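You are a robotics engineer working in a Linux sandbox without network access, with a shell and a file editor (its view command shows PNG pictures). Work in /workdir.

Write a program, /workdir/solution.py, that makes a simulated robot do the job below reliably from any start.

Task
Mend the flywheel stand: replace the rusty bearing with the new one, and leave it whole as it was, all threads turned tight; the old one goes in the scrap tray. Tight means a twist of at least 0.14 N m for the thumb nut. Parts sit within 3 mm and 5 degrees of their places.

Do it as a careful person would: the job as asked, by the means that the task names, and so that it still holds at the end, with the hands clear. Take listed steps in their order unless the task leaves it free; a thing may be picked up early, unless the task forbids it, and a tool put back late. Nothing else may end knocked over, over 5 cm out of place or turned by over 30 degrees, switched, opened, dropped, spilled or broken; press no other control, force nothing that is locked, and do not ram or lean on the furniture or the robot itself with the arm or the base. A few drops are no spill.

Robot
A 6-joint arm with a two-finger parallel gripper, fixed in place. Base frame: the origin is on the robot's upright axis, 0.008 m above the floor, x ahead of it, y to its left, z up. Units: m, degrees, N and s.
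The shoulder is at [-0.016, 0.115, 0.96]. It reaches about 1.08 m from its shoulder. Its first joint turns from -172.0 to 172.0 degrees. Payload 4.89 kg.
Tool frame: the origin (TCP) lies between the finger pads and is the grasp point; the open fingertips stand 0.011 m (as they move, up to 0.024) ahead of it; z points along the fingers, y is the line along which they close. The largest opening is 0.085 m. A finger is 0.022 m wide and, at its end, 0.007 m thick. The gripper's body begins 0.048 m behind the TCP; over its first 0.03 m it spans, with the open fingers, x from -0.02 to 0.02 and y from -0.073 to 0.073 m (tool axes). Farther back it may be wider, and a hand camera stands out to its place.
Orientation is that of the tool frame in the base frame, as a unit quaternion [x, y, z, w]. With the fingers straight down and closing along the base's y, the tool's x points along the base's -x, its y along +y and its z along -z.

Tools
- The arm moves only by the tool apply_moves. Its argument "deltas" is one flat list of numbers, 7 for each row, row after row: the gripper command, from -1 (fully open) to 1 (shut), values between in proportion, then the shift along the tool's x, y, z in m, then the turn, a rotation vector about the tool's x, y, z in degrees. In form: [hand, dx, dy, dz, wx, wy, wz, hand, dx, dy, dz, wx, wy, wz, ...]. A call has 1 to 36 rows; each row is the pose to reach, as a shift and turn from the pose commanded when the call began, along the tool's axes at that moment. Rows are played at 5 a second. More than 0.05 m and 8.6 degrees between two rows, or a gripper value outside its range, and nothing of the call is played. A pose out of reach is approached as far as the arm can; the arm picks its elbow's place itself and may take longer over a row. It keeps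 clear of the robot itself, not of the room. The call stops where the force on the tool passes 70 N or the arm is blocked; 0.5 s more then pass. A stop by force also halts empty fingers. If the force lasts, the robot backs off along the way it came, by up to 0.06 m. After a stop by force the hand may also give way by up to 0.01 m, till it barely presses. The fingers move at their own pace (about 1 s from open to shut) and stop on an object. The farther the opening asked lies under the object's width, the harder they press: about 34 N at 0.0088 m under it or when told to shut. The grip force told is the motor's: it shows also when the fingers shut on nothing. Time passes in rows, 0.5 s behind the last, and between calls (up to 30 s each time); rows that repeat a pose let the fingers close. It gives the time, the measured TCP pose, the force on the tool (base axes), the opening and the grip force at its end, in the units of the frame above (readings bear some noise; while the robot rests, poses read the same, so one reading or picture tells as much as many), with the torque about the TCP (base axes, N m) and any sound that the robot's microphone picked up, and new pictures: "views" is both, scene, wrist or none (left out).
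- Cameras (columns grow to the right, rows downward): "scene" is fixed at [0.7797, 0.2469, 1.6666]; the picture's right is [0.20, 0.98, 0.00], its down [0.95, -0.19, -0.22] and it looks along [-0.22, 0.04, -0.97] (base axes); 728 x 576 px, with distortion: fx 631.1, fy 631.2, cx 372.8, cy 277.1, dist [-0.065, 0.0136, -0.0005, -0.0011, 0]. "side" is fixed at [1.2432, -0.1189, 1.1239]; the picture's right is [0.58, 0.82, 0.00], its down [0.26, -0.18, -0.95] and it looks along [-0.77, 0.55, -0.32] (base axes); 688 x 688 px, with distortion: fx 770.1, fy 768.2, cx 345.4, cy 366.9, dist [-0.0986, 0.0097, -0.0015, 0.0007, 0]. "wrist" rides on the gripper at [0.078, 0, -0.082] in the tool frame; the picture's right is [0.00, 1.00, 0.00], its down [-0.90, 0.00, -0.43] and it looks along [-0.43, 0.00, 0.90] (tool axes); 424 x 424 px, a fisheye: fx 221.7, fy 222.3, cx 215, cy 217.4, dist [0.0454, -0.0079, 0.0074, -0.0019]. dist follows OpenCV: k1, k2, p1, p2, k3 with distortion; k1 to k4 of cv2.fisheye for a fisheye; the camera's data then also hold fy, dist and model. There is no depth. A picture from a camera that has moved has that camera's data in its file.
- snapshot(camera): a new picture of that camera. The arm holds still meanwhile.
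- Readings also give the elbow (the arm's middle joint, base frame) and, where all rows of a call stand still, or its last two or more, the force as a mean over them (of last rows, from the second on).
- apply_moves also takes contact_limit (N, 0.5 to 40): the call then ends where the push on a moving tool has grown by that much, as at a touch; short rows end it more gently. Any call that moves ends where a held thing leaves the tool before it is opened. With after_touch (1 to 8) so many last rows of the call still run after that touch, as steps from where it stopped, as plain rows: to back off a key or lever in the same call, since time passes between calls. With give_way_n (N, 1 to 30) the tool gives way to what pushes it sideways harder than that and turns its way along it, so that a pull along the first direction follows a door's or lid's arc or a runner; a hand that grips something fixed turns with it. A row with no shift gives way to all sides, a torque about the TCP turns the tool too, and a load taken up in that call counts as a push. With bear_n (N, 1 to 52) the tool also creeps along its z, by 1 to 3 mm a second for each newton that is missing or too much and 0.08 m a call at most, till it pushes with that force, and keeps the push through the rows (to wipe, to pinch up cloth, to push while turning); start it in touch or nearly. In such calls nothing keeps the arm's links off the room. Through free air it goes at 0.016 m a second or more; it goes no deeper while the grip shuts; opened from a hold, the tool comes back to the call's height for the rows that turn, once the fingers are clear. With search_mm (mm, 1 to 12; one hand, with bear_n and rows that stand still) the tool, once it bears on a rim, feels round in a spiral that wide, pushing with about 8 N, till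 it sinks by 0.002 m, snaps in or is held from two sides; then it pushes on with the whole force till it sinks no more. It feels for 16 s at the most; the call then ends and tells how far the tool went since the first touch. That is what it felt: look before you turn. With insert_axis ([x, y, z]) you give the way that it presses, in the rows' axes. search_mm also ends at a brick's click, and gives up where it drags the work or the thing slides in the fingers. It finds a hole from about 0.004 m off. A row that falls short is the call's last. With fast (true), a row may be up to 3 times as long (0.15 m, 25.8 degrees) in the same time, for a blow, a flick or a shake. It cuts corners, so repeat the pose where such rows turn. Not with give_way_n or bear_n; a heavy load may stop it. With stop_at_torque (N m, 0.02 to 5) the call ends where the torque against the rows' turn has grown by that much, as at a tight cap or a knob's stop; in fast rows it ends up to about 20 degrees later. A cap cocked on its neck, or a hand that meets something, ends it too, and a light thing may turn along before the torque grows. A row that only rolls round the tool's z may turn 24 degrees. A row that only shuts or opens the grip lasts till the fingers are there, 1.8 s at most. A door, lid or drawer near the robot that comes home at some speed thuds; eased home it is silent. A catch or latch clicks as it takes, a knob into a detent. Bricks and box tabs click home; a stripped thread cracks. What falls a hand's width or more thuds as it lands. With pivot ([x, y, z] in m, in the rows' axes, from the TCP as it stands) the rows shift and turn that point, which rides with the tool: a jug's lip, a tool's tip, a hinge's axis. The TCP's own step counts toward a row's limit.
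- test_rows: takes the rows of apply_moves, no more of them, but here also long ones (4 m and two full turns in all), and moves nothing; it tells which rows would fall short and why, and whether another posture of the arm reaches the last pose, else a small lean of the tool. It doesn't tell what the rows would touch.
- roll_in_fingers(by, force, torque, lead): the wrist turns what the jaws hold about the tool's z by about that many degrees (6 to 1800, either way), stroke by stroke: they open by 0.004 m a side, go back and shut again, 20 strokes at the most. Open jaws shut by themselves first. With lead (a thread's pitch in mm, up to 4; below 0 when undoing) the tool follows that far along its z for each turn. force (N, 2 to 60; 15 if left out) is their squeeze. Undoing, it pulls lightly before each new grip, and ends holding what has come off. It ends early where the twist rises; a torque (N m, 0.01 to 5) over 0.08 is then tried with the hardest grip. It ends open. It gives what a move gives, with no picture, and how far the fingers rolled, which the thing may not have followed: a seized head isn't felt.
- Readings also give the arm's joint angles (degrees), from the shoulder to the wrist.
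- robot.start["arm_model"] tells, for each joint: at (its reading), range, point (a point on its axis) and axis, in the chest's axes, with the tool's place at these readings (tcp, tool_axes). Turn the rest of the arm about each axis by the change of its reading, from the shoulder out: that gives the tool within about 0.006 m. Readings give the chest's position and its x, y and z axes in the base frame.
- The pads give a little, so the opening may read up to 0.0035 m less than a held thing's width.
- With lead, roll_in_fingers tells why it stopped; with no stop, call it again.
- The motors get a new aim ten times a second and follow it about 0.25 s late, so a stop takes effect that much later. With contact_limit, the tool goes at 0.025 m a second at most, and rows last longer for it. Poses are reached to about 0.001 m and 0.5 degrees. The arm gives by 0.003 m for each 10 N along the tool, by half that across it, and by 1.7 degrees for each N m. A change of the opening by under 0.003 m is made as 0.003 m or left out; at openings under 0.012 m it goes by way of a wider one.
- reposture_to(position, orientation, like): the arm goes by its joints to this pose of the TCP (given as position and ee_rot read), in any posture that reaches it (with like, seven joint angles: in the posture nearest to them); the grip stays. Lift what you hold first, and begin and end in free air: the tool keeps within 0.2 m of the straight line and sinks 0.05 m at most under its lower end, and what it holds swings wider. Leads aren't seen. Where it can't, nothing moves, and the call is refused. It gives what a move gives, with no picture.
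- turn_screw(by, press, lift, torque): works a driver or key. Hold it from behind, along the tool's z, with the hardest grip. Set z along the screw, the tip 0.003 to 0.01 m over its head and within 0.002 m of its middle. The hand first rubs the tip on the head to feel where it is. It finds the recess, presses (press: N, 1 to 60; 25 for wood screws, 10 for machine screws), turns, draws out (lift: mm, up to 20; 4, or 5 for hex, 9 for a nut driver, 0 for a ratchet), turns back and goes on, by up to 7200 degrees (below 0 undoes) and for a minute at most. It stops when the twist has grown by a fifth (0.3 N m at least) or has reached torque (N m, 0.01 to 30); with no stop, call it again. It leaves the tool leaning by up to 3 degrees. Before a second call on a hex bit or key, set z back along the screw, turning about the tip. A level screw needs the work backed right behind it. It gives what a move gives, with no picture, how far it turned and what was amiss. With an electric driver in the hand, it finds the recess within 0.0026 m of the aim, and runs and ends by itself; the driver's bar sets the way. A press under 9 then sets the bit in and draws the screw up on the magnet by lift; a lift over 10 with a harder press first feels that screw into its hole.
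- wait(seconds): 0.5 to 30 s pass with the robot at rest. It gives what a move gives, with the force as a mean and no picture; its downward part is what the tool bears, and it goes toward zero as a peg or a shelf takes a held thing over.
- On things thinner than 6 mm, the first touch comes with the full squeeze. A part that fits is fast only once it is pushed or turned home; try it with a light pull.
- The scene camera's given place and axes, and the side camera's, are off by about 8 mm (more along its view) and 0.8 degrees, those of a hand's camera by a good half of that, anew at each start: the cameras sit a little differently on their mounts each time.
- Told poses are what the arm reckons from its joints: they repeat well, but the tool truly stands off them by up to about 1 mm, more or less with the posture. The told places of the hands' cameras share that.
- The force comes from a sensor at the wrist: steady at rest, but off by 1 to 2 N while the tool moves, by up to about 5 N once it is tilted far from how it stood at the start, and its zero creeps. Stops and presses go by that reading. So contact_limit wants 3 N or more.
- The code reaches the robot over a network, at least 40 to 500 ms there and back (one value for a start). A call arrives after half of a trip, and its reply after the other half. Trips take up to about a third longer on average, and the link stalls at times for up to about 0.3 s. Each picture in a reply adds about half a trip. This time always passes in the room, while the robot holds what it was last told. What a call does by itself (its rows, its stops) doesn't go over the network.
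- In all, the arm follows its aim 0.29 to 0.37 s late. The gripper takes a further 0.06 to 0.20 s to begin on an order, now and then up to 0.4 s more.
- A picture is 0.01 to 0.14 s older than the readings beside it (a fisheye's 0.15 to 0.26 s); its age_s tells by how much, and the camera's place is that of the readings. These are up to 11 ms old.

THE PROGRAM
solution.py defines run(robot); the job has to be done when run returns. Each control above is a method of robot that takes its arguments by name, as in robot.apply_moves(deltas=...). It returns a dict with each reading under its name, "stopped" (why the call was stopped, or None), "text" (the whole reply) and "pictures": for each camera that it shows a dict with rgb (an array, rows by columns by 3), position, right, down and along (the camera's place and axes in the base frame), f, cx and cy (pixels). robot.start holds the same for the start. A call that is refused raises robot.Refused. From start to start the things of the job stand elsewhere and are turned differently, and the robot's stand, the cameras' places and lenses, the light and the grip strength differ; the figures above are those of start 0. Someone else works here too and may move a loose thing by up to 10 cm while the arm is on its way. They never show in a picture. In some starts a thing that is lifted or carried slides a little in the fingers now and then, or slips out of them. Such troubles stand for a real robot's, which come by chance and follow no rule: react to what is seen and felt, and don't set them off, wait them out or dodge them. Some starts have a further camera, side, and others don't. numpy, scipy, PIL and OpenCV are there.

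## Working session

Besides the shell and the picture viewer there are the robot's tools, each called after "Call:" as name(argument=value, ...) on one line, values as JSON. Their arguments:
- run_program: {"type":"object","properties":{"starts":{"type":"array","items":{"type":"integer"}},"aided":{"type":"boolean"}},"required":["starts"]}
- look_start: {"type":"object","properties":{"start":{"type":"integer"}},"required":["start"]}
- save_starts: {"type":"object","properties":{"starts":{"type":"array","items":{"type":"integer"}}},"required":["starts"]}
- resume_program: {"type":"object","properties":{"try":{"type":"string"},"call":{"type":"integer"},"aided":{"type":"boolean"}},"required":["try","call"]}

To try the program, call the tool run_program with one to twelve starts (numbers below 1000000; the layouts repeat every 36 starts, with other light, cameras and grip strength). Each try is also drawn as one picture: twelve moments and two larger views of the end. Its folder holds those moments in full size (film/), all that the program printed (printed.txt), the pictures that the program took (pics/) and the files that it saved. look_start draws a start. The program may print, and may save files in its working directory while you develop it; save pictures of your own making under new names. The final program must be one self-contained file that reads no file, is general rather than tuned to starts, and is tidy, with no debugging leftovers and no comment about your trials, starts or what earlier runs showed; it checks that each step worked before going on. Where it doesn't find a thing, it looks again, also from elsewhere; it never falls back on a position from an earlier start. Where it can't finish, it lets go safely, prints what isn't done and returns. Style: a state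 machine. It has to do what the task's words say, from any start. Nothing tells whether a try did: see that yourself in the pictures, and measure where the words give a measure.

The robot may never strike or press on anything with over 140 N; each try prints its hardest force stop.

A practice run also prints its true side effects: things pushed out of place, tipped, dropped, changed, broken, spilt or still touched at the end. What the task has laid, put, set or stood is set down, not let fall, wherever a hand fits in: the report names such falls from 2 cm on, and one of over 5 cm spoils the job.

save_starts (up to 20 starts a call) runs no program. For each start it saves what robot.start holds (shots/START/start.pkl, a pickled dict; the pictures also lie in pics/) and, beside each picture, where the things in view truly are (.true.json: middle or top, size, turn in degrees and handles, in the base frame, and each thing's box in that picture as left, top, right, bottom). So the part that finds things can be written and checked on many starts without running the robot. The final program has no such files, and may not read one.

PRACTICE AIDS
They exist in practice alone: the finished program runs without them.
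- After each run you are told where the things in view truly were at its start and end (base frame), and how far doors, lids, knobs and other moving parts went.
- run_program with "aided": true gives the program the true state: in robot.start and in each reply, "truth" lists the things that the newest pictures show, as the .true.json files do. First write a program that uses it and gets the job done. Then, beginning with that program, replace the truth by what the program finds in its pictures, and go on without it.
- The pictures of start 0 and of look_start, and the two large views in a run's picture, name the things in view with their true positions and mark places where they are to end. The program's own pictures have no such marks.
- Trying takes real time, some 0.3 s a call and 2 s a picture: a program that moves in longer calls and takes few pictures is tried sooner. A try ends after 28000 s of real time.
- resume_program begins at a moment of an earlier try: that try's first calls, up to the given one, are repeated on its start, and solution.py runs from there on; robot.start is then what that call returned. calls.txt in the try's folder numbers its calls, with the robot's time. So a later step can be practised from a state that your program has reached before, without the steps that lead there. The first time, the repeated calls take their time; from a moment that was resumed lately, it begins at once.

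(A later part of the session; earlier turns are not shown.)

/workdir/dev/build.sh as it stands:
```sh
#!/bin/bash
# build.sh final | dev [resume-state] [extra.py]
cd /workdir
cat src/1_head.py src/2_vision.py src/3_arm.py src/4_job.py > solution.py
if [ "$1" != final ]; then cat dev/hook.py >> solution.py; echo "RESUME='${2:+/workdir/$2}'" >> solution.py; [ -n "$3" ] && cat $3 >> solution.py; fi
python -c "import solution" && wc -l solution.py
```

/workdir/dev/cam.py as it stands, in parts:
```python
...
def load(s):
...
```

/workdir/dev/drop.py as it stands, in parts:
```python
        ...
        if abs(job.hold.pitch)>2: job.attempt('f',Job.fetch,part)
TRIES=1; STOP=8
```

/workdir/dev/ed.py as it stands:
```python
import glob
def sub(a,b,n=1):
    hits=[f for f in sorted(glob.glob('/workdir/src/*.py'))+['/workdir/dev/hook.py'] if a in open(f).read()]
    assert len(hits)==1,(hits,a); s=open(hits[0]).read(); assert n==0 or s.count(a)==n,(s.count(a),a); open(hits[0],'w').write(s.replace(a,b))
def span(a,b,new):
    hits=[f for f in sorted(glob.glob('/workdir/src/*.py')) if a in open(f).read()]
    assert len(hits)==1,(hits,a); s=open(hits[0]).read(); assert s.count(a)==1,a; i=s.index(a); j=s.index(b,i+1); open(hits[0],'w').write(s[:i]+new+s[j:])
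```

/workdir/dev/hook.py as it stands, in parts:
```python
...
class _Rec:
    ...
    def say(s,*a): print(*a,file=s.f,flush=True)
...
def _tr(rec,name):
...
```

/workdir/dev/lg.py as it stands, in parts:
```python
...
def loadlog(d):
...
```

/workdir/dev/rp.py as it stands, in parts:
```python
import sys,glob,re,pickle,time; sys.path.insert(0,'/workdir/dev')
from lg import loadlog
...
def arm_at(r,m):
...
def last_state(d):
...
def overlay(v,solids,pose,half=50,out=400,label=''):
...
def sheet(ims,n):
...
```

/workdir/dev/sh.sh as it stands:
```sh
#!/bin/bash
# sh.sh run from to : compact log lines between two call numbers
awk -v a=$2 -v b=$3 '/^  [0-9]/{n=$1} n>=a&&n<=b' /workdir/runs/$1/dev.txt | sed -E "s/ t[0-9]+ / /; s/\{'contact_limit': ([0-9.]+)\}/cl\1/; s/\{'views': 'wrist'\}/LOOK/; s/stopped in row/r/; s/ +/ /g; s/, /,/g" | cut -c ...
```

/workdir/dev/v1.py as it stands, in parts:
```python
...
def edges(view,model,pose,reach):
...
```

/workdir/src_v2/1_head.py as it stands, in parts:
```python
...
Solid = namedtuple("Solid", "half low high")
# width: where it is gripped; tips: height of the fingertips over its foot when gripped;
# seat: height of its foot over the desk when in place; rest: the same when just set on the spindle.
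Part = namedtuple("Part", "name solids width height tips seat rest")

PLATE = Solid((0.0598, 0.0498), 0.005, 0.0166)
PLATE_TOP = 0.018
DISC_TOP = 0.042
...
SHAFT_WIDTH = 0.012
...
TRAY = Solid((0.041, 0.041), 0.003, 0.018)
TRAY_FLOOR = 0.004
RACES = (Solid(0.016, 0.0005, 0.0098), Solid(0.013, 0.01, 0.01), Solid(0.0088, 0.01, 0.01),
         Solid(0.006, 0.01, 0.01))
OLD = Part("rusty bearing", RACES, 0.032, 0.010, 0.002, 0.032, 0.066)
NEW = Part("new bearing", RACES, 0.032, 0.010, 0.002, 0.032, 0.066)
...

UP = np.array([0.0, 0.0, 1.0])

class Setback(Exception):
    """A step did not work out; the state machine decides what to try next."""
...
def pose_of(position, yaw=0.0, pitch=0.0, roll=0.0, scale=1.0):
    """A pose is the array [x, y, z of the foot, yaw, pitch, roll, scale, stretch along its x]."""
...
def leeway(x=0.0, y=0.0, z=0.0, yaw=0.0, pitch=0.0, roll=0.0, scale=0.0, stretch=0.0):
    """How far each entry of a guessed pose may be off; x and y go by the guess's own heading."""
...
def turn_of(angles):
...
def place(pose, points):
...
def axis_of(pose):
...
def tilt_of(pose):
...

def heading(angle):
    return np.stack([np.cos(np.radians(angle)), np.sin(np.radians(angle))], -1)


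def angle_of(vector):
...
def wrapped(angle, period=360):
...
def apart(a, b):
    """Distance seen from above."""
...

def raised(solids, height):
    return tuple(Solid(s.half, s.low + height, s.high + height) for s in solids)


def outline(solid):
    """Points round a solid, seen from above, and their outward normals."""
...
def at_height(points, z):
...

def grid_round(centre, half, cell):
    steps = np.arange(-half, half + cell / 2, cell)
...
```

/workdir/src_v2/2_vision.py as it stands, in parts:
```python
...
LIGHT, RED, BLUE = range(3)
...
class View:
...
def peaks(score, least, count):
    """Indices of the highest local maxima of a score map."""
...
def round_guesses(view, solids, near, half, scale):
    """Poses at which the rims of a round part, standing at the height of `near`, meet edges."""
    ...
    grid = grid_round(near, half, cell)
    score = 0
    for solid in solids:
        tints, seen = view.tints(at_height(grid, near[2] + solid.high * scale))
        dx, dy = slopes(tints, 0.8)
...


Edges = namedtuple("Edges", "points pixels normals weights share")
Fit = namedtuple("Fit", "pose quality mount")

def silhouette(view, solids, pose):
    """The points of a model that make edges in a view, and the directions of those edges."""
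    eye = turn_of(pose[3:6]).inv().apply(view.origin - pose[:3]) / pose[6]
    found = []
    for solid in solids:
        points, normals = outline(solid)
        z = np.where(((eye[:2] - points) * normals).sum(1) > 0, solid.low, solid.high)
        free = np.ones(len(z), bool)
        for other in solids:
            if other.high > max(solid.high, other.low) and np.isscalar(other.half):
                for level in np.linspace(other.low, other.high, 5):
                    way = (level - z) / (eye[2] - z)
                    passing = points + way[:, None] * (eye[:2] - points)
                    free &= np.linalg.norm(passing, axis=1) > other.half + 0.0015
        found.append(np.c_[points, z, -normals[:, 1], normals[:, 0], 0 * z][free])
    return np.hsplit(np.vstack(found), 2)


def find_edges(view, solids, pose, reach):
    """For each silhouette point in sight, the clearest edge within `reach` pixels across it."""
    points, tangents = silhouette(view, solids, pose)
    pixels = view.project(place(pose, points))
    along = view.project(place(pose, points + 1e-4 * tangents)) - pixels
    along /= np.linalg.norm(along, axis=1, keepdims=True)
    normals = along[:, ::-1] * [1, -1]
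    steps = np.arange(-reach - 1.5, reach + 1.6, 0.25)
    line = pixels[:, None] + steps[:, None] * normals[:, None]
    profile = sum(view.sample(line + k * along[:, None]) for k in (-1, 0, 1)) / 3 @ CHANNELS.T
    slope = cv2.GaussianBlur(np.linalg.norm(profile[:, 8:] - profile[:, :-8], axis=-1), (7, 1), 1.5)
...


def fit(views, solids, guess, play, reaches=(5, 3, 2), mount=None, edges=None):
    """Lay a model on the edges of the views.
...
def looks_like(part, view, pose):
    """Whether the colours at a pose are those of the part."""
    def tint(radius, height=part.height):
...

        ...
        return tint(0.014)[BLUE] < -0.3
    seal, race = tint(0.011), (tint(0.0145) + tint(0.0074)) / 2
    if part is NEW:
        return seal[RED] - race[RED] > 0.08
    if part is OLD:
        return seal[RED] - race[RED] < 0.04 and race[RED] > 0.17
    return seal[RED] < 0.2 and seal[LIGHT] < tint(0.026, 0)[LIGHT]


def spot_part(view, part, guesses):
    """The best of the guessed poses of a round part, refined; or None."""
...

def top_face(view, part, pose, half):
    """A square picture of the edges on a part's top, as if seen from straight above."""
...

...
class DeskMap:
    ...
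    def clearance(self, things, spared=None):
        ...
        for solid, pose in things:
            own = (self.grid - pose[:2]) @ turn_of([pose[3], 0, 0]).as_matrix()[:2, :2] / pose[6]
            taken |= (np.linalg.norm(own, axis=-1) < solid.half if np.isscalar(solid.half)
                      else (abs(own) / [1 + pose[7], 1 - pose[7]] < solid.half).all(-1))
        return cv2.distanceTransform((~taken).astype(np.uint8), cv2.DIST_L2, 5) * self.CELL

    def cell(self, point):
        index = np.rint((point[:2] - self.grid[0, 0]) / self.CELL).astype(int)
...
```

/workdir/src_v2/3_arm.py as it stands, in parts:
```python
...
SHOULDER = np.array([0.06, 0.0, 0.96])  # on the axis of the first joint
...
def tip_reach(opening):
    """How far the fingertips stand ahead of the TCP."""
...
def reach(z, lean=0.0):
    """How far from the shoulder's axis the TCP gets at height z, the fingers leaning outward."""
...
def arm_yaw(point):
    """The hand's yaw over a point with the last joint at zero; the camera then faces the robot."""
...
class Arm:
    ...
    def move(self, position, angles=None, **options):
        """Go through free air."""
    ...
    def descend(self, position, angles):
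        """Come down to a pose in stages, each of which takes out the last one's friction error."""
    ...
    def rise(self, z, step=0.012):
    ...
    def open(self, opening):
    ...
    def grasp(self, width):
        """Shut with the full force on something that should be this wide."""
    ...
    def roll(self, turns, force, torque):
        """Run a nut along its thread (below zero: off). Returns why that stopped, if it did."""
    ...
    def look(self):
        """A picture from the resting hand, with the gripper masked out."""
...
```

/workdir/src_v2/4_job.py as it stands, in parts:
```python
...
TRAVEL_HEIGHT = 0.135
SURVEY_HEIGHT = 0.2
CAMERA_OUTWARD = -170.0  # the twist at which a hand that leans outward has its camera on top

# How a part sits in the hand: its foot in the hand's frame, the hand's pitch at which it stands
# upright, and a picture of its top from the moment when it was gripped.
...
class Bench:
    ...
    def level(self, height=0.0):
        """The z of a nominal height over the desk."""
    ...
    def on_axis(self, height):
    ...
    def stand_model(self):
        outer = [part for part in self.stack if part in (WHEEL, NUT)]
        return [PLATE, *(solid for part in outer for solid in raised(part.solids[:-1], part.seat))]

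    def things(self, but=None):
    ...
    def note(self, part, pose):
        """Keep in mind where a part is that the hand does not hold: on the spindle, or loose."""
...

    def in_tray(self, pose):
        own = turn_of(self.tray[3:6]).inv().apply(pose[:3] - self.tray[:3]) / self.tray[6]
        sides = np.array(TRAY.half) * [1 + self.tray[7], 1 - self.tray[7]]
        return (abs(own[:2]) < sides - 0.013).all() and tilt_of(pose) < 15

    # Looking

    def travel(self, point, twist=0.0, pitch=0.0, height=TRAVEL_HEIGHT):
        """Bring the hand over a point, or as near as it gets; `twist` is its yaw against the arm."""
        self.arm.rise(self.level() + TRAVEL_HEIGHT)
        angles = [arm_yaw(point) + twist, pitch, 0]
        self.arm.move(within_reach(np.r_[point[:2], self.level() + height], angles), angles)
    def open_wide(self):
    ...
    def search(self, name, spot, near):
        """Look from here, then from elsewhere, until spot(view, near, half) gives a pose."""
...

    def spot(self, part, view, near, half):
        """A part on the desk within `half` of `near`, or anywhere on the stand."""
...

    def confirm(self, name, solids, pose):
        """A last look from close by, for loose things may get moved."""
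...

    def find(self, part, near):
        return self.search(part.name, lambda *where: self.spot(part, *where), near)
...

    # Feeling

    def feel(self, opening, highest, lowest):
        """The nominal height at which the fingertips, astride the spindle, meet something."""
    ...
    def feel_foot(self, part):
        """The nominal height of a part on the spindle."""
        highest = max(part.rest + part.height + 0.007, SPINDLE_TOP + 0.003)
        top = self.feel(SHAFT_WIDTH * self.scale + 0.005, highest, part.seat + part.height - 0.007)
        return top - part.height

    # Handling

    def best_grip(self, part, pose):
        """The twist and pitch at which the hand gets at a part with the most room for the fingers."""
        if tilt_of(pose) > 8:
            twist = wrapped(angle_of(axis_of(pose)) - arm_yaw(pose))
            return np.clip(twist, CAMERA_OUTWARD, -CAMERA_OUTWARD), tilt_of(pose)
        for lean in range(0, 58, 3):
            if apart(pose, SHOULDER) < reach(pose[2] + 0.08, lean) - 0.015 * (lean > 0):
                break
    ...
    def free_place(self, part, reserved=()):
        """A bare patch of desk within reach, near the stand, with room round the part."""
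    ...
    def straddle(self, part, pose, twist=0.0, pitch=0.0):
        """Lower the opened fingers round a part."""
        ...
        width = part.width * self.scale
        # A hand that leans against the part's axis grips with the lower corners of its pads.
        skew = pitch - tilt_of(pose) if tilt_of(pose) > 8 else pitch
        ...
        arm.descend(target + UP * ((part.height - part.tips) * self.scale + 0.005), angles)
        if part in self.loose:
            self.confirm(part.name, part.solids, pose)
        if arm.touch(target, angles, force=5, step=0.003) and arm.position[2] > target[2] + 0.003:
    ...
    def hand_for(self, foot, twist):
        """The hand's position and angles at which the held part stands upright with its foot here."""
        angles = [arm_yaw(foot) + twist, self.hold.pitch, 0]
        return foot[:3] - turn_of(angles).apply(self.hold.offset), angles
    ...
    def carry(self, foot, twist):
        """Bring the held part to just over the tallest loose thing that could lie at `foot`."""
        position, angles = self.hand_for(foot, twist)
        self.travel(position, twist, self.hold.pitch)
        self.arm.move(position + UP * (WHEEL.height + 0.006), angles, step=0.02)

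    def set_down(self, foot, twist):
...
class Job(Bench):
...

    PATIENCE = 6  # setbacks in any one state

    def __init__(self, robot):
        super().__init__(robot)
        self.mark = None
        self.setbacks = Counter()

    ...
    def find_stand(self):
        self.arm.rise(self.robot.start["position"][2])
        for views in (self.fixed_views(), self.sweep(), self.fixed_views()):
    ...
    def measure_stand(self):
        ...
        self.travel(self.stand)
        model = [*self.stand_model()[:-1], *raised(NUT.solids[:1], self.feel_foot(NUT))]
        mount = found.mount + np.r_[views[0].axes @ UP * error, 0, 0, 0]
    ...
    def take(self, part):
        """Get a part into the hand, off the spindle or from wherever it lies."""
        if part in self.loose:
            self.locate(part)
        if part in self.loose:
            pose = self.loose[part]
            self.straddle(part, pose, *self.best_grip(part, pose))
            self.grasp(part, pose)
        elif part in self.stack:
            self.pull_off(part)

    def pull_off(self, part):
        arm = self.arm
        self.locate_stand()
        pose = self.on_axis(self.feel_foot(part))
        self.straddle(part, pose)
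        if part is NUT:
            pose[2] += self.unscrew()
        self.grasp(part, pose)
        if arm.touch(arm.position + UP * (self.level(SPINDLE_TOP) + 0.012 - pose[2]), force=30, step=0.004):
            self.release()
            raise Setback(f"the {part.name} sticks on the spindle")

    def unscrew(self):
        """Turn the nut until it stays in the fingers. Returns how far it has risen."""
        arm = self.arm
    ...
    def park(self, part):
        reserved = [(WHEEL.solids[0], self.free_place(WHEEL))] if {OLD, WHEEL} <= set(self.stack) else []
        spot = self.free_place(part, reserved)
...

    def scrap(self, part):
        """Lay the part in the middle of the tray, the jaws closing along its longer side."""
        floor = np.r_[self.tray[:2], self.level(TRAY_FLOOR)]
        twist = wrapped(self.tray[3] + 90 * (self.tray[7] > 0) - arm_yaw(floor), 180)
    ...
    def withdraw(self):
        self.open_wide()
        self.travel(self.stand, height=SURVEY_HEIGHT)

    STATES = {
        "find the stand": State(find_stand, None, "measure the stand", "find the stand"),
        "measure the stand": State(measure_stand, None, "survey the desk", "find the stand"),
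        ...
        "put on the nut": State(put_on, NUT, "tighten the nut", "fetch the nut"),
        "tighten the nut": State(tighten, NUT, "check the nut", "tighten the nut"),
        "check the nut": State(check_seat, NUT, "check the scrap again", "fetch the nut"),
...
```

View /workdir/v/a.jpg

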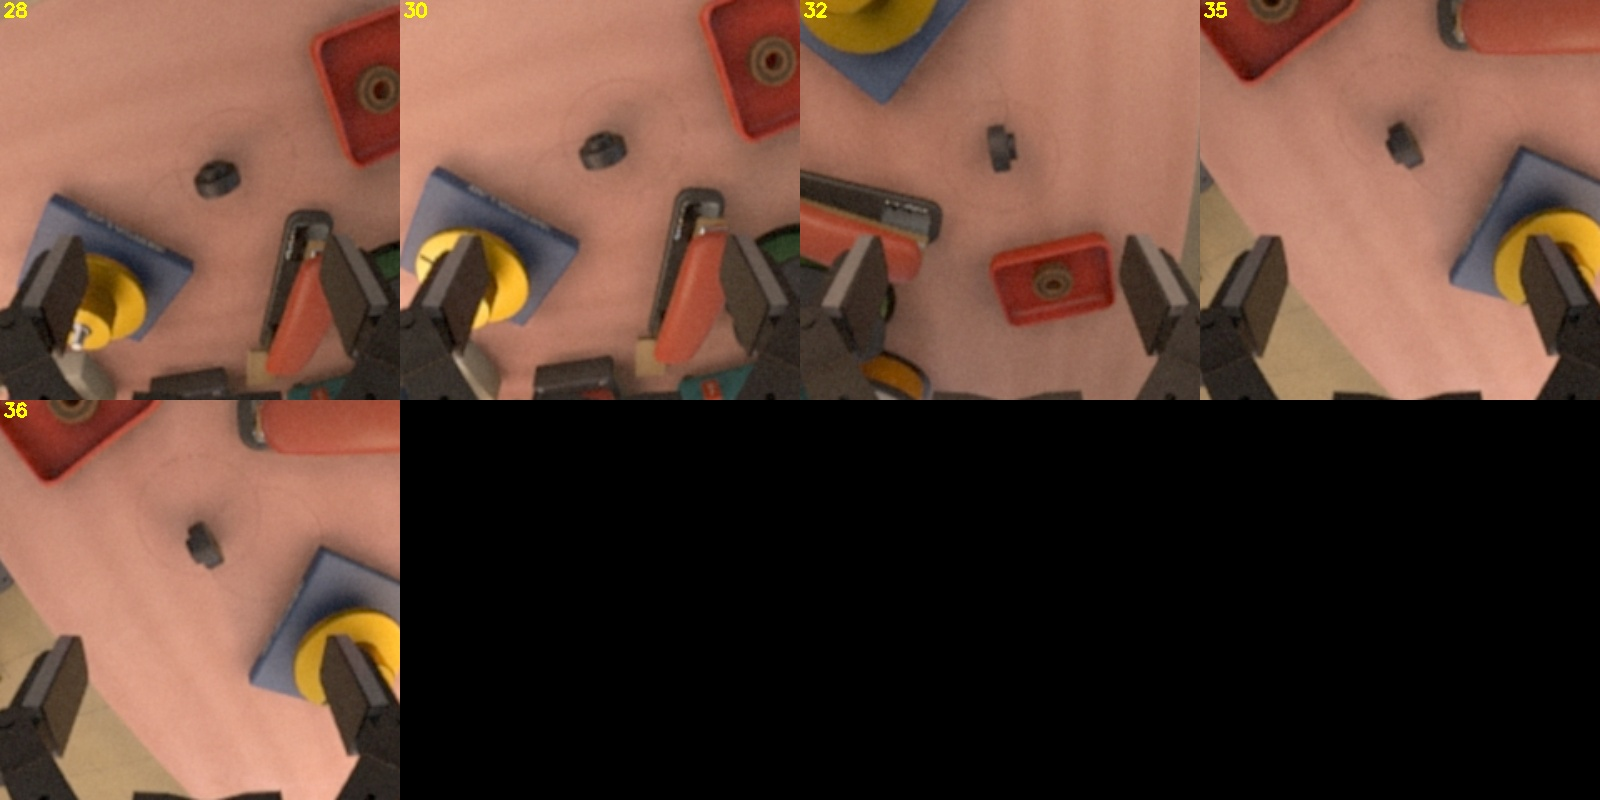

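```bash
cd /workdir && cat > dev/x.py <<'EOF'
import sys; sys.path.insert(0,'/workdir/dev')
from ed import *
# ---- shapes
sub('''# seat: height of its foot over the desk when in place; rest: the same when just set on the spindle.
Part = namedtuple("Part", "name solids width height tips seat rest")''',
'''# seat: height of its foot over the desk when in place; rest: the same when just set on the spindle;
# toppled: the tilts at which it may come to lie after a fall, and from which it can be righted.
Part = namedtuple("Part", "name solids width height tips seat rest toppled")''')
span('OLD = Part("rusty','UP = np.array','''OLD = Part("rusty bearing", RACES, 0.032, 0.010, 0.002, 0.032, 0.066, (90,))
NEW = Part("new bearing", RACES, 0.032, 0.010, 0.002, 0.032, 0.066, (90,))
DISC, HUB = Solid(0.0417, 0.004, 0.0075), Solid(0.021, 0.009, 0.034)
WHEEL = Part("flywheel", (DISC, HUB, Solid(0.007, 0.034, 0.034)),
             0.042, 0.034, 0.012, 0.034, 0.034, ())
KNURL, COLLAR = Solid(0.015, 0.006, 0.0155), Solid(0.008, 0.0, 0.006)
NUT = Part("thumb nut", (KNURL, COLLAR, Solid(0.0045, 0.016, 0.016)),
           0.030, 0.016, 0.004, 0.069, 0.076, (90, 180))

''')
sub('''def grid_round(''','''def rims(solid):
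    points = outline(solid)[0]
    return np.vstack([at_height(points, solid.low), at_height(points, solid.high)])


def covers(solid, pose, points, margin=0.0):
    """Which of the points lie within a solid, seen from above."""
    own = (points[..., :2] - pose[:2]) @ turn_of([pose[3], 0, 0]).as_matrix()[:2, :2] / pose[6]
    if np.isscalar(solid.half):
        return np.linalg.norm(own, axis=-1) < solid.half - margin
    return (abs(own) < np.multiply(solid.half, [1 + pose[7], 1 - pose[7]]) - margin).all(-1)


def waist_of(part, pose):
    """The middle of the stretch by which a part is gripped."""
    return place(pose, UP * (part.tips + part.height) / 2)


def z_range(part, pose):
    z = place(pose, np.vstack([np.zeros(3), *map(rims, part.solids)]))[:, 2]
    return z.min(), z.max()


def lying(part, point, yaw, tilt, scale):
    """The pose of a part that lies, tilted towards `yaw`, with its waist over a point of the ground."""
    pose = pose_of(np.zeros(3), yaw, tilt, scale=scale)
    pose[:3] = point[:3] - np.r_[waist_of(part, pose)[:2], z_range(part, pose)[0]]
    return pose


def toppled_poses(part, point, scale):
    return [lying(part, point, yaw, tilt, scale)
            for tilt in part.toppled for yaw in range(0, 360, 45 if tilt < 180 else 360)]


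def grid_round(''')
# ---- seeing
sub('''    score = 0
    for solid in solids:
        tints, seen''','''    solids = [solid for solid in solids if solid.high >= solids[0].high]
    score = 0
    for solid in solids:
        tints, seen''')
sub('''Edges = namedtuple(''','''def specks(view, near, half):
    """Points at the height of `near` over which something small differs from all around it."""
    cell = 0.002
    grid = grid_round(near, half + 0.03, cell)
    tints, seen = view.tints(at_height(grid, near[2] + 0.014))
    tints = cv2.GaussianBlur(tints, (0, 0), 1.5)
    shifts = np.rint(heading(np.arange(0, 360, 30)) * 0.024 / cell).astype(int)
    score = np.min([np.linalg.norm(tints - np.roll(tints, shift, (0, 1)), axis=-1) for shift in shifts], 0)
    score = cv2.GaussianBlur(score * seen, (0, 0), 3) * (apart(grid, near) < half)
    return [np.r_[grid[top], near[2]] for top in peaks(score, 0.08, 6)]


Edges = namedtuple(''')
span('''def silhouette(''','def find_edges','''def silhouette(view, solids, pose):
    """The points of a model that make edges in a view, and the directions of those edges."""
    eye = turn_of(pose[3:6]).inv().apply(view.origin - pose[:3]) / pose[6]
    slant = np.linalg.norm(eye[:2]) / np.linalg.norm(eye)
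    found = []
    for solid in solids:
        points, normals = outline(solid)
        near = ((eye[:2] - points) * normals).sum(1) > 0
        tangents = at_height(normals[:, ::-1] * [-1, 1], 0)
        lines = [np.c_[at_height(points, solid.high), tangents][near != (eye[2] > solid.high)],
                 np.c_[at_height(points, solid.low), tangents][near != (eye[2] < solid.low)]]
        if np.isscalar(solid.half) and slant > 0.6:
            lines += [[*flank, z, *UP] for flank in points[near != np.roll(near, 1)]
                      for z in np.arange(solid.low + 0.002, solid.high - 0.001, 0.0025)]
        lines = np.vstack(lines)
        sight = eye - lines[:, :3]
        sight /= np.linalg.norm(sight, axis=1, keepdims=True)
        rays = lines[:, :3] + np.arange(0.002, 0.12, 0.0015)[:, None, None] * sight
        radii, z = np.linalg.norm(rays[..., :2], axis=-1), rays[..., 2]
        hidden = np.zeros(len(lines), bool)
        for other in solids:
            if other is not solid and np.isscalar(other.half):
                hidden |= ((radii < other.half + 0.0015) & (other.low < z) & (z < other.high)).any(0)
        found.append(lines[~hidden])
    return np.hsplit(np.vstack(found), 2)


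''')
sub('''def top_face(''','''def spot_toppled(view, part, points, scale):
    """The toppled pose of a part that fits best over any of the points; or None."""
    fits = [fit([view], part.solids, guess, leeway(0.005, 0.005, 0.008, 20, 5), (5, 3, 1.5))
            for point in points for guess in toppled_poses(part, point, scale)]
    fits = [f for f in fits if f.quality > 0.65]
    return max(fits, key=lambda f: f.quality).pose if fits else None


def top_face(''')
span('''            own = (self.grid - pose[:2]) @''','        return cv2.distanceTransform','''            taken |= covers(solid, pose, self.grid)
''')
EOF
python dev/x.py; cat > dev/t11.py <<'EOF'
from rp import *
d='/workdir/runs/021_start22'; L=loadlog(d); j,a=last_state(d); st=j['stand']; ims=[]; V=[]
for i in (28,30,32,35):
    r=L[i][2]; v=arm_at(r,a['mount']).look(); V.append(v); t=[t for t in r['truth'] if t['name']=='thumb nut'][0]
    t0=time.time(); pts=specks(v,np.r_[t['centre'][:2],st[2]],0.15)
    for p in pts:
        fs=[fit([v], NUT.solids, g, leeway(0.005, 0.005, 0.008, 20, 5), (5, 3, 1.5)) for g in toppled_poses(NUT,p,st[6])]
        f=max(fs,key=lambda f:f.quality); print(i,(p-t['centre'])[:2]*1000,np.array([f.quality*100 for f in fs]).round(),f.pose[3:5])
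        if apart(p,t['centre'])<0.01: ims.append(overlay(v,NUT.solids,f.pose,30,300)); best=f.pose
    print(time.time()-t0)
f=fit(V,NUT.solids,best,leeway(.005,.005,.008,20,10),(5,3,2,1.5)); print(f.quality,f.pose[3:6],(place(f.pose,UP*.008)-t['centre'])*1000,(z_range(NUT,f.pose)-st[2])*1000)
ims+=[overlay(v,NUT.solids,f.pose,30,300) for v in V]
sheet(ims,4)
print([(j['at'],j['range']) for j in pickle.load(open('/workdir/shots/0/start.pkl','rb'))['arm_model']['joints']])
EOF
cd dev && python t11.py 2>&1 | cut -c1-200
```

```text
28 [0. 2.] [50. 91. 82. 47. 53. 69. 62. 45. 40.] [50.7 90. ]
28 [102.  -8.] [41. 43. 37. 51. 44. 37. 37. 43. 35.] [154.2  85.8]
28 [-102.   58.] [49. 60. 61. 61. 57. 56. 55. 64. 76.] [ -0.6 181.6]
28 [ 92. 118.] [22. 47. 42. 34. 42. 28. 38. 32. 41.] [68.2 89.3]
28 [-14. 144.] [32. 37. 44. 45. 46. 26. 51. 52. 45.] [306.3  88.8]
28 [26. 94.] [65. 43. 39. 44. 58. 49. 54. 34. 43.] [ 7.8 89.8]
1.5974178314208984
30 [0. 2.] [43. 84. 47. 44. 56. 61. 45. 52. 36.] [50.4 91.3]
30 [114. -16.] [48. 36. 38. 44. 50. 36. 30. 49. 26.] [176.3  89.8]
30 [-102.   58.] [65. 56. 65. 67. 54. 58. 66. 65. 84.] [ -1.2 181.1]
30 [ 6. 78.] [38. 38. 48. 54. 41. 47. 27. 48. 51.] [140.8  87.4]
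30 [148.  -8.] [24. 35. 35. 76. 21. 38. 39. 37. 36.] [104.4  92.3]
30 [-10. 144.] [43. 28. 37. 54. 33. 34. 43. 28. 31.] [130.7  88.7]
1.5964691638946533
32 [142. -22.] [36. 36. 46. 39. 33. 31. 42. 32. 30.] [98.4 87.9]
32 [0. 2.] [39. 90. 46. 43. 35. 54. 37. 29. 40.] [51.5 91.5]
32 [-100.   56.] [64. 40. 52. 65. 60. 54. 54. 69. 59.] [320.5  86.6]
32 [110. -22.] [37. 38. 31. 38. 43. 42. 43. 32. 33.] [267.1  82.4]
32 [130. -70.] [21. 20. 34. 16. 24. 24. 40. 27. 15.] [274.9  94.2]
32 [12. 84.] [45. 54. 44. 54. 44. 57. 49. 63. 41.] [303.1  95.2]
1.551668643951416
35 [-2.  2.] [48. 67. 73. 38. 42. 50. 43. 43. 47.] [52.9 87.6]
35 [-102.   58.] [58. 58. 58. 57. 60. 58. 53. 58. 55.] [174.6  92.5]
35 [110.  -4.] [50. 45. 38. 39. 44. 39. 41. 38. 37.] [-2.1 90. ]
35 [144.   0.] [21. 27. 21. 28. 27. 23. 29. 26. 20.] [251.7  90.4]
35 [-6. 84.] [46. 42. 41. 36. 50. 63. 32. 41. 24.] [207.1  93.8]
35 [120. -84.] [17. 18. 33. 19. 25. 29. 18. 30. 27.] [89.6 90.1]
1.4898180961608887
0.6857143044471741 [51.5 89.9  0. ] [ 0.2  0.1 -0.1] [-0.2 29. ]
Traceback (most recent call last):
  File "/workdir/dev/t11.py", line 14, in <module>
    print([(j['at'],j['range']) for j in pickle.load(open('/workdir/shots/0/start.pkl','rb'))['arm_model']['joints']])
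                                         ~~~~~~~~~~~~~~~~~~~~~~~~~~~~~~~~~~~~~~~~~~~~~~~~~~~~~~~~~~~~~~~~~^^^^^^^^^^
KeyError: 'joints'
```

View /workdir/v/a.jpg

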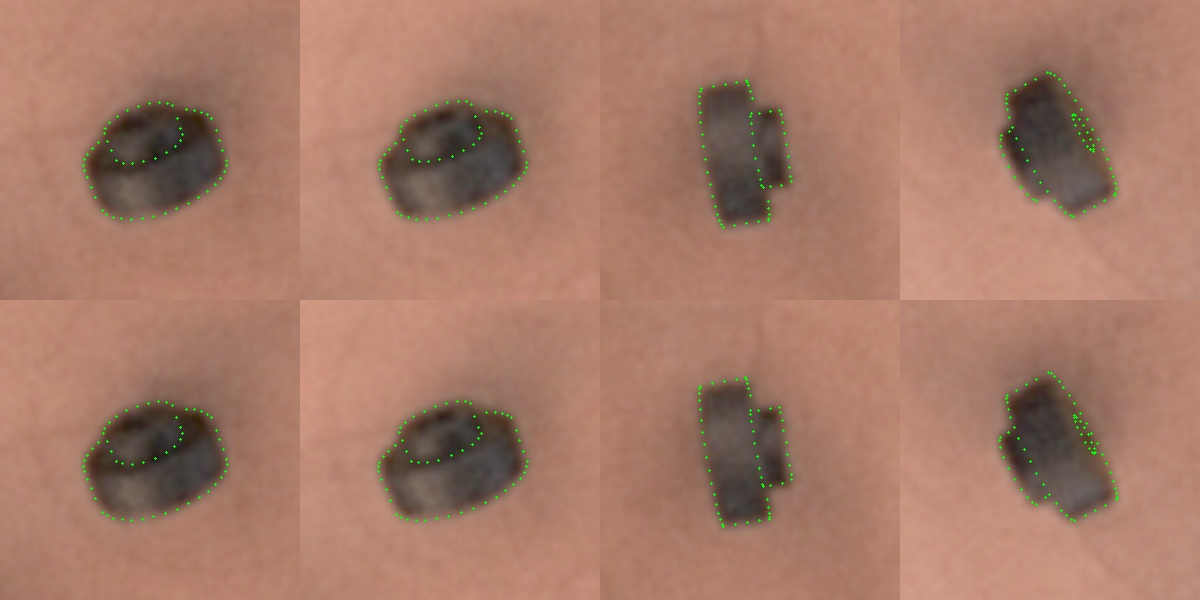

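```bash
cd /workdir && python -c "
import pickle; m=pickle.load(open('shots/0/start.pkl','rb'))['arm_model']; print(str(m)[:1500])" | cut -c1-1500
```

```text
{'at': [33.47, 6.84, 0.0, 91.48, 98.25, 89.99, 33.47], 'range': [[-170.0, 170.0], [-95.0, 112.0], [0.0, 0.0], [2.0, 164.0], [-66.0, 273.0], [-170.0, 170.0], [-175.0, 175.0]], 'point': [[0.06, 0.0, 0.0], [-0.0161, 0.1151, 0.0], [-0.0161, 0.1151, 0.0], [0.0983, 0.0337, 0.422], [0.4219, 0.2476, 0.3653], [0.3519, 0.3536, 0.3653], [0.4352, 0.4087, 0.2652]], 'axis': [[0.0, 0.0, 1.0], [-0.5515, 0.8342, 0.0], [0.0, 0.0, 0.0], [-0.5515, 0.8342, 0.0], [0.5515, -0.8342, 0.0], [-0.8342, -0.5515, 0.0011], [-0.001, -0.0005, -1.0]], 'slides': [False, False, False, False, False, False, False], 'tcp': [0.435, 0.4086, 0.1231], 'tool_axes': [[-1.0, 0.0, 0.001], [0.0, 1.0, -0.0005], [-0.001, -0.0005, -1.0]]}
```

```bash
cd /workdir && cat > dev/x.py <<'EOF'
import sys; sys.path.insert(0,'/workdir/dev')
from ed import *
sub('''def heading(angle):''','''def askew(pose):
    return tilt_of(pose) > 8


def heading(angle):''')
sub('''    seal, race = tint(0.011), (tint(0.0145) + tint(0.0074)) / 2
    if part is NEW:
        return seal[RED] - race[RED] > 0.08
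    if part is OLD:
        return seal[RED] - race[RED] < 0.04 and race[RED] > 0.17
    return seal[RED] < 0.2 and seal[LIGHT] < tint(0.026, 0)[LIGHT]
''','''    if part is NUT:
        return tint(0.011)[RED] < 0.2 and tint(0.011)[LIGHT] < tint(0.026, 0)[LIGHT]
    if tilt_of(pose) > 60:
        return True  # edge on, a bearing shows none of its colours
    seal, race = tint(0.011), (tint(0.0145) + tint(0.0074)) / 2
    if part is NEW:
        return seal[RED] - race[RED] > 0.08
    return seal[RED] - race[RED] < 0.04 and race[RED] > 0.17
''')
sub('''    fits = [f for f in fits if f.quality > 0.65]
''','''    fits = [f for f in fits if f.quality > 0.65 and looks_like(part, view, f.pose)]
''')
sub('''    def cell(self, point):''','''    def bare(self, point):
        return not self.taken[self.cell(point)] and self.inland[self.cell(point)] > 0

    def cell(self, point):''')
sub('''has its camera on top
''','''has its camera on top
STEEPEST = 56.0  # leaning farther, the wrist would come too near the desk
''')
span('''    def in_tray(''','''    # Looking''','''    def in_tray(self, pose):
        return covers(TRAY, self.tray, pose, 0.013) and tilt_of(pose) < 15

    def ground(self, point):
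        """The point of the desk, the tray or the stand that lies under this one."""
        height = TRAY_FLOOR * covers(TRAY, self.tray, point)
        if covers(PLATE, self.stand, point):
            height = DISC_TOP if WHEEL in self.stack and covers(DISC, self.stand, point) else PLATE_TOP
        return np.r_[point[:2], self.level(height)]

''')
sub('''        self.arm.rise(self.level() + TRAVEL_HEIGHT)
        angles = [arm_yaw(point) + twist, pitch, 0]''','''        self.arm.rise(self.level() + TRAVEL_HEIGHT, step=0.025 if self.hold else 0.012)
        angles = [arm_yaw(point) + twist, pitch, 0]''')
span('''    def spot(self, part''','''    def confirm(''','''    def spot(self, part, view, near, half, ruled_out=()):
        """An upright part on the desk within `half` of `near`, or anywhere on the stand."""
        guesses = round_guesses(view, part.solids, [*near[:2], self.level()], half, self.scale)
        for height in {PLATE_TOP, DISC_TOP, part.seat, part.rest}:
            guesses += round_guesses(view, part.solids, self.on_axis(height), 0.08, self.scale)[:2]
        return spot_part(view, part, away_from(guesses, ruled_out))

    def spot_anyhow(self, part, view, near, half, ruled_out=()):
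        """The same, or else a part that has toppled over."""
        pose = self.spot(part, view, near, half, ruled_out)
        if pose is not None or self.map is None:
            return pose
        others = [pose for other, pose in self.loose.items() if other is not part]
        points = away_from(specks(view, [*near[:2], self.level()], half), [*ruled_out, *others])
        points = [self.ground(point) for point in points if self.map.bare(point)
                  or apart(point, self.stand) < 0.1 or apart(point, self.loose[part]) < 0.04]
        return spot_toppled(view, part, points, self.scale)

''')
span('''    def find(self, part''','''    # Feeling''','''    def find(self, part, near, ruled_out=()):
        return self.search(part.name, lambda *where: self.spot_anyhow(part, *where, ruled_out), near)

    def measure(self, part, views, near):
        """The pose of a part close to `near` on which all the views agree; or None."""
        def refined(pose, play):
            return fit(views, part.solids, pose, play, (6, 3, 2, 1.5))

        guess = self.spot_anyhow(part, views[-1], near, 0.04)
        if guess is None or apart(guess, near) > 0.04:
            return None
        free = refined(guess, leeway(0.004, 0.004, 0.008, 10, 15, 15))
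        ground = self.ground(waist_of(part, free.pose))
        rests = [pose_of(ground, scale=self.scale), *toppled_poses(part, ground, self.scale)]
        fits = [refined(pose, leeway(0.004, 0.004, yaw=20, scale=0.02)) for pose in rests]
        pose, quality, _ = max(fits, key=lambda f: f.quality)
        if free.quality > quality + 0.15 and free.pose[2] > ground[2] - 0.003:
            pose, quality, _ = free
        if quality < 0.5:
            return None
        return pose if askew(pose) else pose_of([*waist_of(part, pose)[:2], pose[2]], scale=pose[6])

    def locate(self, part):
        """Measure a loose part's pose from three sides, searching for it if it has gone."""
        self.open_wide()
        ruled_out = []
        for _ in range(5):
            near = self.loose[part]
            twist, pitch = self.best_grip(part, near)
            views = []
            for aside in (0.06, -0.06, 0.0):
                self.travel(near[:2] + aside * heading(arm_yaw(near) + 90), twist, max(pitch, 0),
                            TRAVEL_HEIGHT + abs(aside) / 3)
                views.append(self.look())
            pose = self.measure(part, views, near)
            if pose is not None:
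                self.note(part, pose)
                return
            ruled_out.append(near)
            self.loose[part] = self.find(part, ruled_out[0], ruled_out)
        raise Setback(f"the {part.name} cannot be made out")

''')
sub('''        top = self.feel(SHAFT_WIDTH * self.scale + 0.005, highest, part.seat + part.height - 0.007)
        return top - part.height''','''        try:
            top = self.feel(SHAFT_WIDTH * self.scale + 0.005, highest, part.seat + part.height - 0.007)
        except Setback:
            if self.map is not None and part in self.stack:
                self.stack.remove(part)
                self.loose[part] = self.on_axis(part.seat)
            raise
        return top - part.height''')
sub('''"""The nominal height of a part on the spindle."""''','''"""The nominal height of a part on the spindle. If it is not felt, it counts as loose."""''')
span('''        if tilt_of(pose) > 8:
            twist = wrapped(angle_of(axis''','''            if apart(pose, SHOULDER) < reach(pose[2] + 0.08''','''        # A part that lies askew is taken across its level diameter, with its top towards the camera.
        if tilt_of(pose) > 150:
            side = wrapped(angle_of(pose - self.stand) - arm_yaw(pose))
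            return (abs(side) < 50) * np.copysign(50 - abs(side), -side), -30
        if askew(pose):
            twist = wrapped(angle_of(-axis_of(pose)) - arm_yaw(pose))
            lean = tilt_of(pose) > 75 and apart(pose, SHOULDER) < reach(pose[2] + 0.05, -10)
            return np.clip(twist, CAMERA_OUTWARD, -CAMERA_OUTWARD), -10 * lean
        for lean in np.linspace(0, STEEPEST, 20):
''')
span('''        # A hand that leans against the part's axis''','''        if part in self.loose:
            self.confirm''','''        lowest, highest = z_range(part, pose)
        # A hand that leans, or is going to, grips with the lower corners of its pads.
        corner = 0.006 * np.clip(pitch / 15, -1, 1) + 0.007 * heading(tilt_of(pose))[1]
        dip = (np.copysign(0.011, pitch) - corner) * heading(pitch)[1]
        tips = waist_of(part, pose) - UP * 0.007 if askew(pose) else place(pose, UP * part.tips)
        tips[2] = max(tips[2], lowest + 0.002 + dip)
        target = tips - turn_of(angles).apply([corner, 0, -tip_reach(width)])
        if part in self.loose:
            self.travel(pose, twist, pitch)
        arm.open(width + 0.013)
        arm.descend(target + UP * (highest + 0.005 + dip - tips[2]), angles)
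''')
sub('''        """The hand's position and angles at which the held part stands upright with its foot here."""
        angles = [arm_yaw(foot) + twist, self.hold.pitch, 0]''','''        """The hand's position and angles that bring the held part's foot here, as upright as can be."""
        angles = [arm_yaw(foot) + twist, min(self.hold.pitch, STEEPEST), 0]''')
sub('''        self.travel(position, twist, self.hold.pitch)
        self.arm.move(position + UP * (WHEEL.height + 0.006), angles, step=0.02)''','''        self.travel(position, twist, angles[1])
        self.arm.move(position + UP * (WHEEL.height + 0.006), angles, step=0.025)''')
span('''        """Get a part into the hand''','''        elif part in self.stack:''','''        """Get a part into the hand, off the spindle or from wherever it lies."""
        if self.hold and self.hold.pitch > 2:
            self.park(part)
        if part in self.loose:
            self.locate(part)
        if part in self.loose:
            pose = self.loose[part]
            if part is OLD and self.in_tray(pose):
                return
            self.straddle(part, pose, *self.best_grip(part, pose))
            self.grasp(part, pose)
            if askew(pose) or (part is OLD and self.hold.pitch > 2):
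                raise Setback(f"the {part.name} has to be stood upright and gripped afresh")
''')
span('''        reserved = [(WHEEL.solids[0]''','''    def scrap(''','''        """Stand the held part on a free patch of the desk."""
        reserved = [(DISC, self.free_place(WHEEL))] if {OLD, WHEEL} <= set(self.stack) else []
        leaning = self.hold.pitch > 2
        if leaning:  # the hand then needs room on the robot's side of the part
            reserved += [(solid, pose + np.r_[step * heading(arm_yaw(pose)), np.zeros(6)])
                         for solid, pose in self.things() for step in (0.04, 0.08, 0.12, 0.16)]
        spot = self.free_place(part, reserved)
        twist = CAMERA_OUTWARD if leaning else self.best_grip(part, spot)[0]
        foot = lying(part, spot, arm_yaw(spot) + twist, min(STEEPEST - self.hold.pitch, 0), self.scale)
        self.carry(foot, twist)
        self.set_down(foot, twist)

''')
sub('''        floor = np.r_[self.tray[:2], self.level(TRAY_FLOOR)]''','''        if not self.hold:
            return
        floor = np.r_[self.tray[:2], self.level(TRAY_FLOOR)]''')
sub('raised(NUT.solids[:1], ','raised([KNURL], ')
sub('''        outer = [part for part in self.stack if part in (WHEEL, NUT)]
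        return [PLATE, *(solid for part in outer for solid in raised(part.solids[:-1], part.seat))]''','''        return ((PLATE,) + raised([DISC, HUB], WHEEL.seat) * (WHEEL in self.stack)
                + raised([KNURL], NUT.seat) * (NUT in self.stack))''')
sub('PATIENCE = 6','PATIENCE = 8')
sub('"check the nut", "tighten the nut")','"check the nut", "fetch the nut")')
sub('''        self.mark = None
        self.setbacks''','''        self.home = self.arm.position, self.arm.angles
        self.mark = None
        self.setbacks''')
sub('''        self.arm.rise(self.robot.start["position"][2])''','''        self.arm.rise(self.home[0][2])''')
sub('''        self.travel(self.stand, height=SURVEY_HEIGHT)

    STATES''','''        self.travel(self.stand, height=SURVEY_HEIGHT)
        self.arm.move(*self.home)

    STATES''')
EOF
python dev/x.py; cat > dev/e10.py <<'EOF'
def EXTRA(job,rec):
    job.loose[PART]=job.loose.get(PART,job.stand)
    for _ in range(5):
        if job.attempt('f',Job.fetch,PART): break
    rec.say('# truth',_tr(rec,PART.name))
PART=NUT
EOF
dev/build.sh dev runs/021_start22/state241.pkl dev/e10.py; tail -3 runs/021_start22/calls.txt | cut -c1-100
```

```text
1490 solution.py
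247 669.6 s apply_moves
248 670.8 s apply_moves
249 671.1 s snapshot
```

```bash
cd /workdir && cat > dev/x.py <<'EOF'
import sys; sys.path.insert(0,'/workdir/dev')
from ed import *
sub('''def raised(''','''def away_from(points, others):
    return [point for point in points if all(apart(point, other) > 0.02 for other in others)]


def raised(''')
EOF
python dev/x.py; dev/build.sh dev runs/021_start22/state241.pkl dev/e10.py
```

```text
1494 solution.py
```

Call:
resume_program(try="021_start22", call=241, aided=true)

```text
start 22: the program ran to its end; ended at 736 s after 38 calls; force stops 0; side effects: fw nut is still touched; picture: runs/022_start22/film.png
truly, at the start (base frame, m): flywheel stand base middle [0.752, 0.484, 0.803], turned -89.0 degrees; new bearing middle [0.786, 0.271, 0.768], turned 67.0 degrees; brass flywheel middle [0.752, 0.484, 0.813], turned -89.0 degrees; thumb nut middle [0.752, 0.484, 0.839], turned -133.0 degrees; scrap top [0.526, 0.571, 0.767], turned -34.0 degrees
truly, at the end (base frame, m): flywheel stand base middle [0.752, 0.484, 0.803], turned -89.0 degrees; brass flywheel middle [0.752, 0.484, 0.813], turned -90.0 degrees; thumb nut middle [0.61, 0.492, 0.771], turned -73.0 degrees; rusty bearing middle [0.527, 0.573, 0.772], turned -150.0 degrees; scrap top [0.526, 0.571, 0.767], turned -34.0 degrees; scrap tray middle [0.526, 0.571, 0.773], turned -34.0 degrees; stapler arm middle [0.689, 0.627, 0.804], turned to -0.0 degrees (shut 0.0, open 9.0); stapler middle [0.688, 0.626, 0.779], turned 28.0 degrees; filament spool middle [0.652, 0.713, 0.783], turned -2.0 degrees; plywood offcut middle [0.788, 0.669, 0.766], turned 33.0 degrees; pencil sharpener crank middle [0.845, 0.584, 0.833],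 turned to 0.0 degrees (shut 0.0, open 360.0); filament printer switch middle [0.776, 0.73, 0.797], turned to -11.0 degrees (shut -11.0, open 11.0); expired gym card middle [0.902, 0.525, 0.815], turned 48.0 degrees; pens drawer middle [0.686, 0.654, 0.553], slid to 0.0 (shut 0.0, open 0.404); filament printer start button middle [0.736, 0.768, 0.797], slid to -0.0 (shut 0.0, open 0.002); pencil clamp middle [0.889, 0.618, 0.871], slid to 0.02 (shut 0.0, open 0.02)
truly, parts that move: pencil sharpener crank turns from 0 (shut) to 360 (open) degrees: 0 at the start, 0 to 0 on the way, 0 at the end; stapler arm turns from 0 (shut) to 9 (open) degrees: -0 at the start, -0 to -0 on the way, -0 at the end; pencil clamp slides from 0 (shut) to 20 (open) mm: 20 at the start, 20 to 20 on the way, 20 at the end; filament printer switch turns from -11 (shut) to 11 (open) degrees: -11 at the start, -11 to -11 on the way, -11 at the end; filament printer start button slides from 0 (shut) to 2 (open) mm: -0 at the start, -0 to -0 on the way, -0 at the end; pens drawer slides from 0 (shut) to 404 (open) mm: 0 at the start, 0 to 0 on the way, 0 at the end
f: the thumb nut has to be stood upright and gripped afresh
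```

```bash
cd /workdir && dev/sh.sh 022_start22 0 999 | grep -v "mv2 LOOK" | head -70
```

```text
 242 mv5 [585.4 547.6 918.8] [-4. 0.5 -0. ] j6 39.9 F [0.4,-0.1,-0.3] Tz 0.03 w84.8 0.0 
 244 mv4 [647.7 444.9 919.3] [-13.4 0.5 0.3] j6 39.9 F [0.2,0.2,-1.0] Tz -0.01 w84.8 0.1 
 246 mv2 [616.2 496.7 897.7] [-8.5 -0. -0.1] j6 40.0 F [0.0,0.4,0.0] Tz -0.01 w84.8 0.0 
# locate thumb nut [ 0.6265 0.5079 0.7781 51.3152 90. 0. 0.9653 0. ] None ERR [-4.5 -6.1 20.1] mm true yaw -39.0 tilt 90
 248 mv18 [626.2 507.7 899. ] [-128.9 -9.8 0.3] j6 162.0 F [0.0,0.9,-0.4] Tz 0.03 w84.8 0.1 
 249 mv5 [626.2 507.7 899.1] [-128.7 -9.8 0.3] j6 161.9 F [0.01,0.82,-0.05] Tz 0.02 w42.9 0.1 
 250 mv14 cl8 [636.8 520.8 833.7] [-128.7 -9.8 0.3] j6 162.2 F [1.1,0.6,0.4] Tz -0.01 w42.9 0.1 
 251 mv2 cl8 [636.8 520.6 827. ] [-128.7 -9.8 0.3] j6 162.2 F [0.8,0.6,0.3] Tz 0.01 w42.9 0.0 
 252 mv1 cl8 [636.7 520.6 823.1] [-128.7 -9.8 0.3] j6 162.2 F [0.7,1.0,0.3] Tz 0.02 w42.9 0.1 
# again thumb nut q 0.95 [-0.1 0.2 0.4]
 254 mv10 cl5 [636.9 520.7 793.8] [-128.7 -9.8 0.3] j6 162.2 F [-0.1,1.1,0.0] Tz 0.03 w42.9 0.0 
 255 mv6 [637. 520.7 794. ] [-128.7 -9.8 0.3] j6 162.2 F [-0.18,1.23,0.13] Tz 0.04 w28.8 42.7 
!! f: the thumb nut has to be stood upright and gripped afresh
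 256 mv5 [636.8 520.5 898.9] [-128.7 -9.8 0.3] j6 162.2 F [0.2,0.9,-1.1] Tz 0.01 w28.8 42.5 
 257 mv11 [607.9 487.3 898.9] [-139.2 55.8 -0.3] j6 172.4 F [-1.3,-3.8,-0.3] Tz 0.23 w28.8 42.9 
 258 mv3 [608.7 487.8 827.4] [-138.2 56.2 0.4] j6 171.8 F [-1.7,-3.7,0.4] Tz 0.2 w28.8 42.7 
 259 mv16 cl4.0 [608. 488.2 788.8] [-139. 56. -0.5] j6 172.1 F [-1.7,-4.0,0.7] Tz 0.21 w28.8 43.2 r 16: TOUCH
 260 mv3 [608. 488.2 788.8] [-138.8 56. -0.4] j6 172.1 F [-1.56,-3.82,0.61] Tz 0.21 w33.6 0.1 
 261 mv10 [607.5 488.6 899.2] [-139. 56. -0.5] j6 172.1 F [-1.5,-4.1,-0.1] Tz 0.23 w33.6 0.2 
 262 mv6 [607.5 488.6 898.8] [-139. 56.1 -0.5] j6 172.1 F [-1.31,-4.1,-0.03] Tz 0.23 w85.1 0.0 
 263 mv20 [591.4 524.5 910.9] [-26.2 19.8 -0.4] j6 53.5 F [1.9,0.4,-0.1] Tz 0.07 w85.1 0.0 
 264 mv11 [581.7 544.9 919.3] [35.7 0.1 0. ] j6 0.3 F [0.8,-0.5,-0.6] Tz 0.01 w85.1 0.1 
 266 mv4 [645.2 441.4 918.6] [27. 0. 0.4] j6 -0.6 F [0.4,-0.5,-0.6] Tz 0.0 w85.1 0.1 
 268 mv2 [613.9 494.6 897.9] [31. 0.2 0.2] j6 0.4 F [-0.1,1.0,-0.5] Tz 0.0 w85.1 0.1 
# locate thumb nut [0.6106 0.4916 0.7635 0. 0. 0. 0.9685 0. ] None ERR [ 0.6 -0.4 0.5] mm true yaw -73.0 tilt 0
 270 mv1 [610.1 491.1 898.3] [31. 0.2 0.3] j6 0.3 F [-0.7,0.2,0.3] Tz 0.0 w85.1 0.0 
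 271 mv5 [610.2 491.2 898.2] [31. 0.2 0.3] j6 0.3 F [-0.36,0.19,0.26] Tz 0.02 w42.9 0.1 
 272 mv17 cl8 [610.1 491.2 818.4] [31. 0.2 0.3] j6 0.3 F [0.4,0.3,-0.1] Tz 0.02 w42.9 0.0 
 273 mv2 cl8 [611.3 491.2 810.9] [31. 0.2 0.3] j6 0.3 F [-0.3,0.0,-0.4] Tz 0.01 w42.9 0.1 
 274 mv1 cl8 [610.9 490.7 807.5] [31. 0.2 0.3] j6 0.3 F [-0.4,1.0,-0.6] Tz 0.01 w42.9 0.1 
# again thumb nut q 0.96 [-0.1 0.2 0.2]
 276 mv6 cl5 [610.5 491.7 791. ] [31. 0.2 0.3] j6 0.3 F [0.6,0.8,-0.2] Tz 0.01 w42.9 0.0 
 277 mv6 [610.5 491.7 791.2] [31. 0.2 0.3] j6 0.3 F [0.35,0.8,0.1] Tz 0.01 w29.1 42.5 
# held thumb nut [ 0.1 -0. -27.7] pitch 0.2 ERR [ 0.5 -0.2 0.5] mm true yaw -73.0 tilt 0
# truth (array([0.61 ,0.492,0.763]),-73.0,0)
 279 snapshot {'camera': 'wrist'}
# end flywheel stand base (array([0.752,0.484,0.763]),-89.0,0)
# end new bearing None
# end brass flywheel (array([0.752,0.484,0.796]),-90.0,0)
# end thumb nut (array([0.61 ,0.492,0.763]),-73.0,0)
# end rusty bearing (array([0.527,0.573,0.767]),-150.0,0)
# end scrap tray (array([0.526,0.571,0.763]),-34.0,0)
# real 60 mount [-0.002 -0.0006 -0.0079 0.4256 -0.0551 -0.3732]
```

```bash
cd /workdir && sed -i 's/^TRIES=1; STOP=8/TRIES=5; STOP=999/' dev/drop.py && echo '[[-1,0,50],[-1,0,60],[0,0,90],[0,0,108],[-1,0,70],[-1,0,80],[30,180,108],[-1,0,95],[55,180,108],[-1,0,108]]' > dev/drops.json; dev/build.sh dev runs/017_start22/state213.pkl dev/drop.py
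```

```text
1506 solution.py
```

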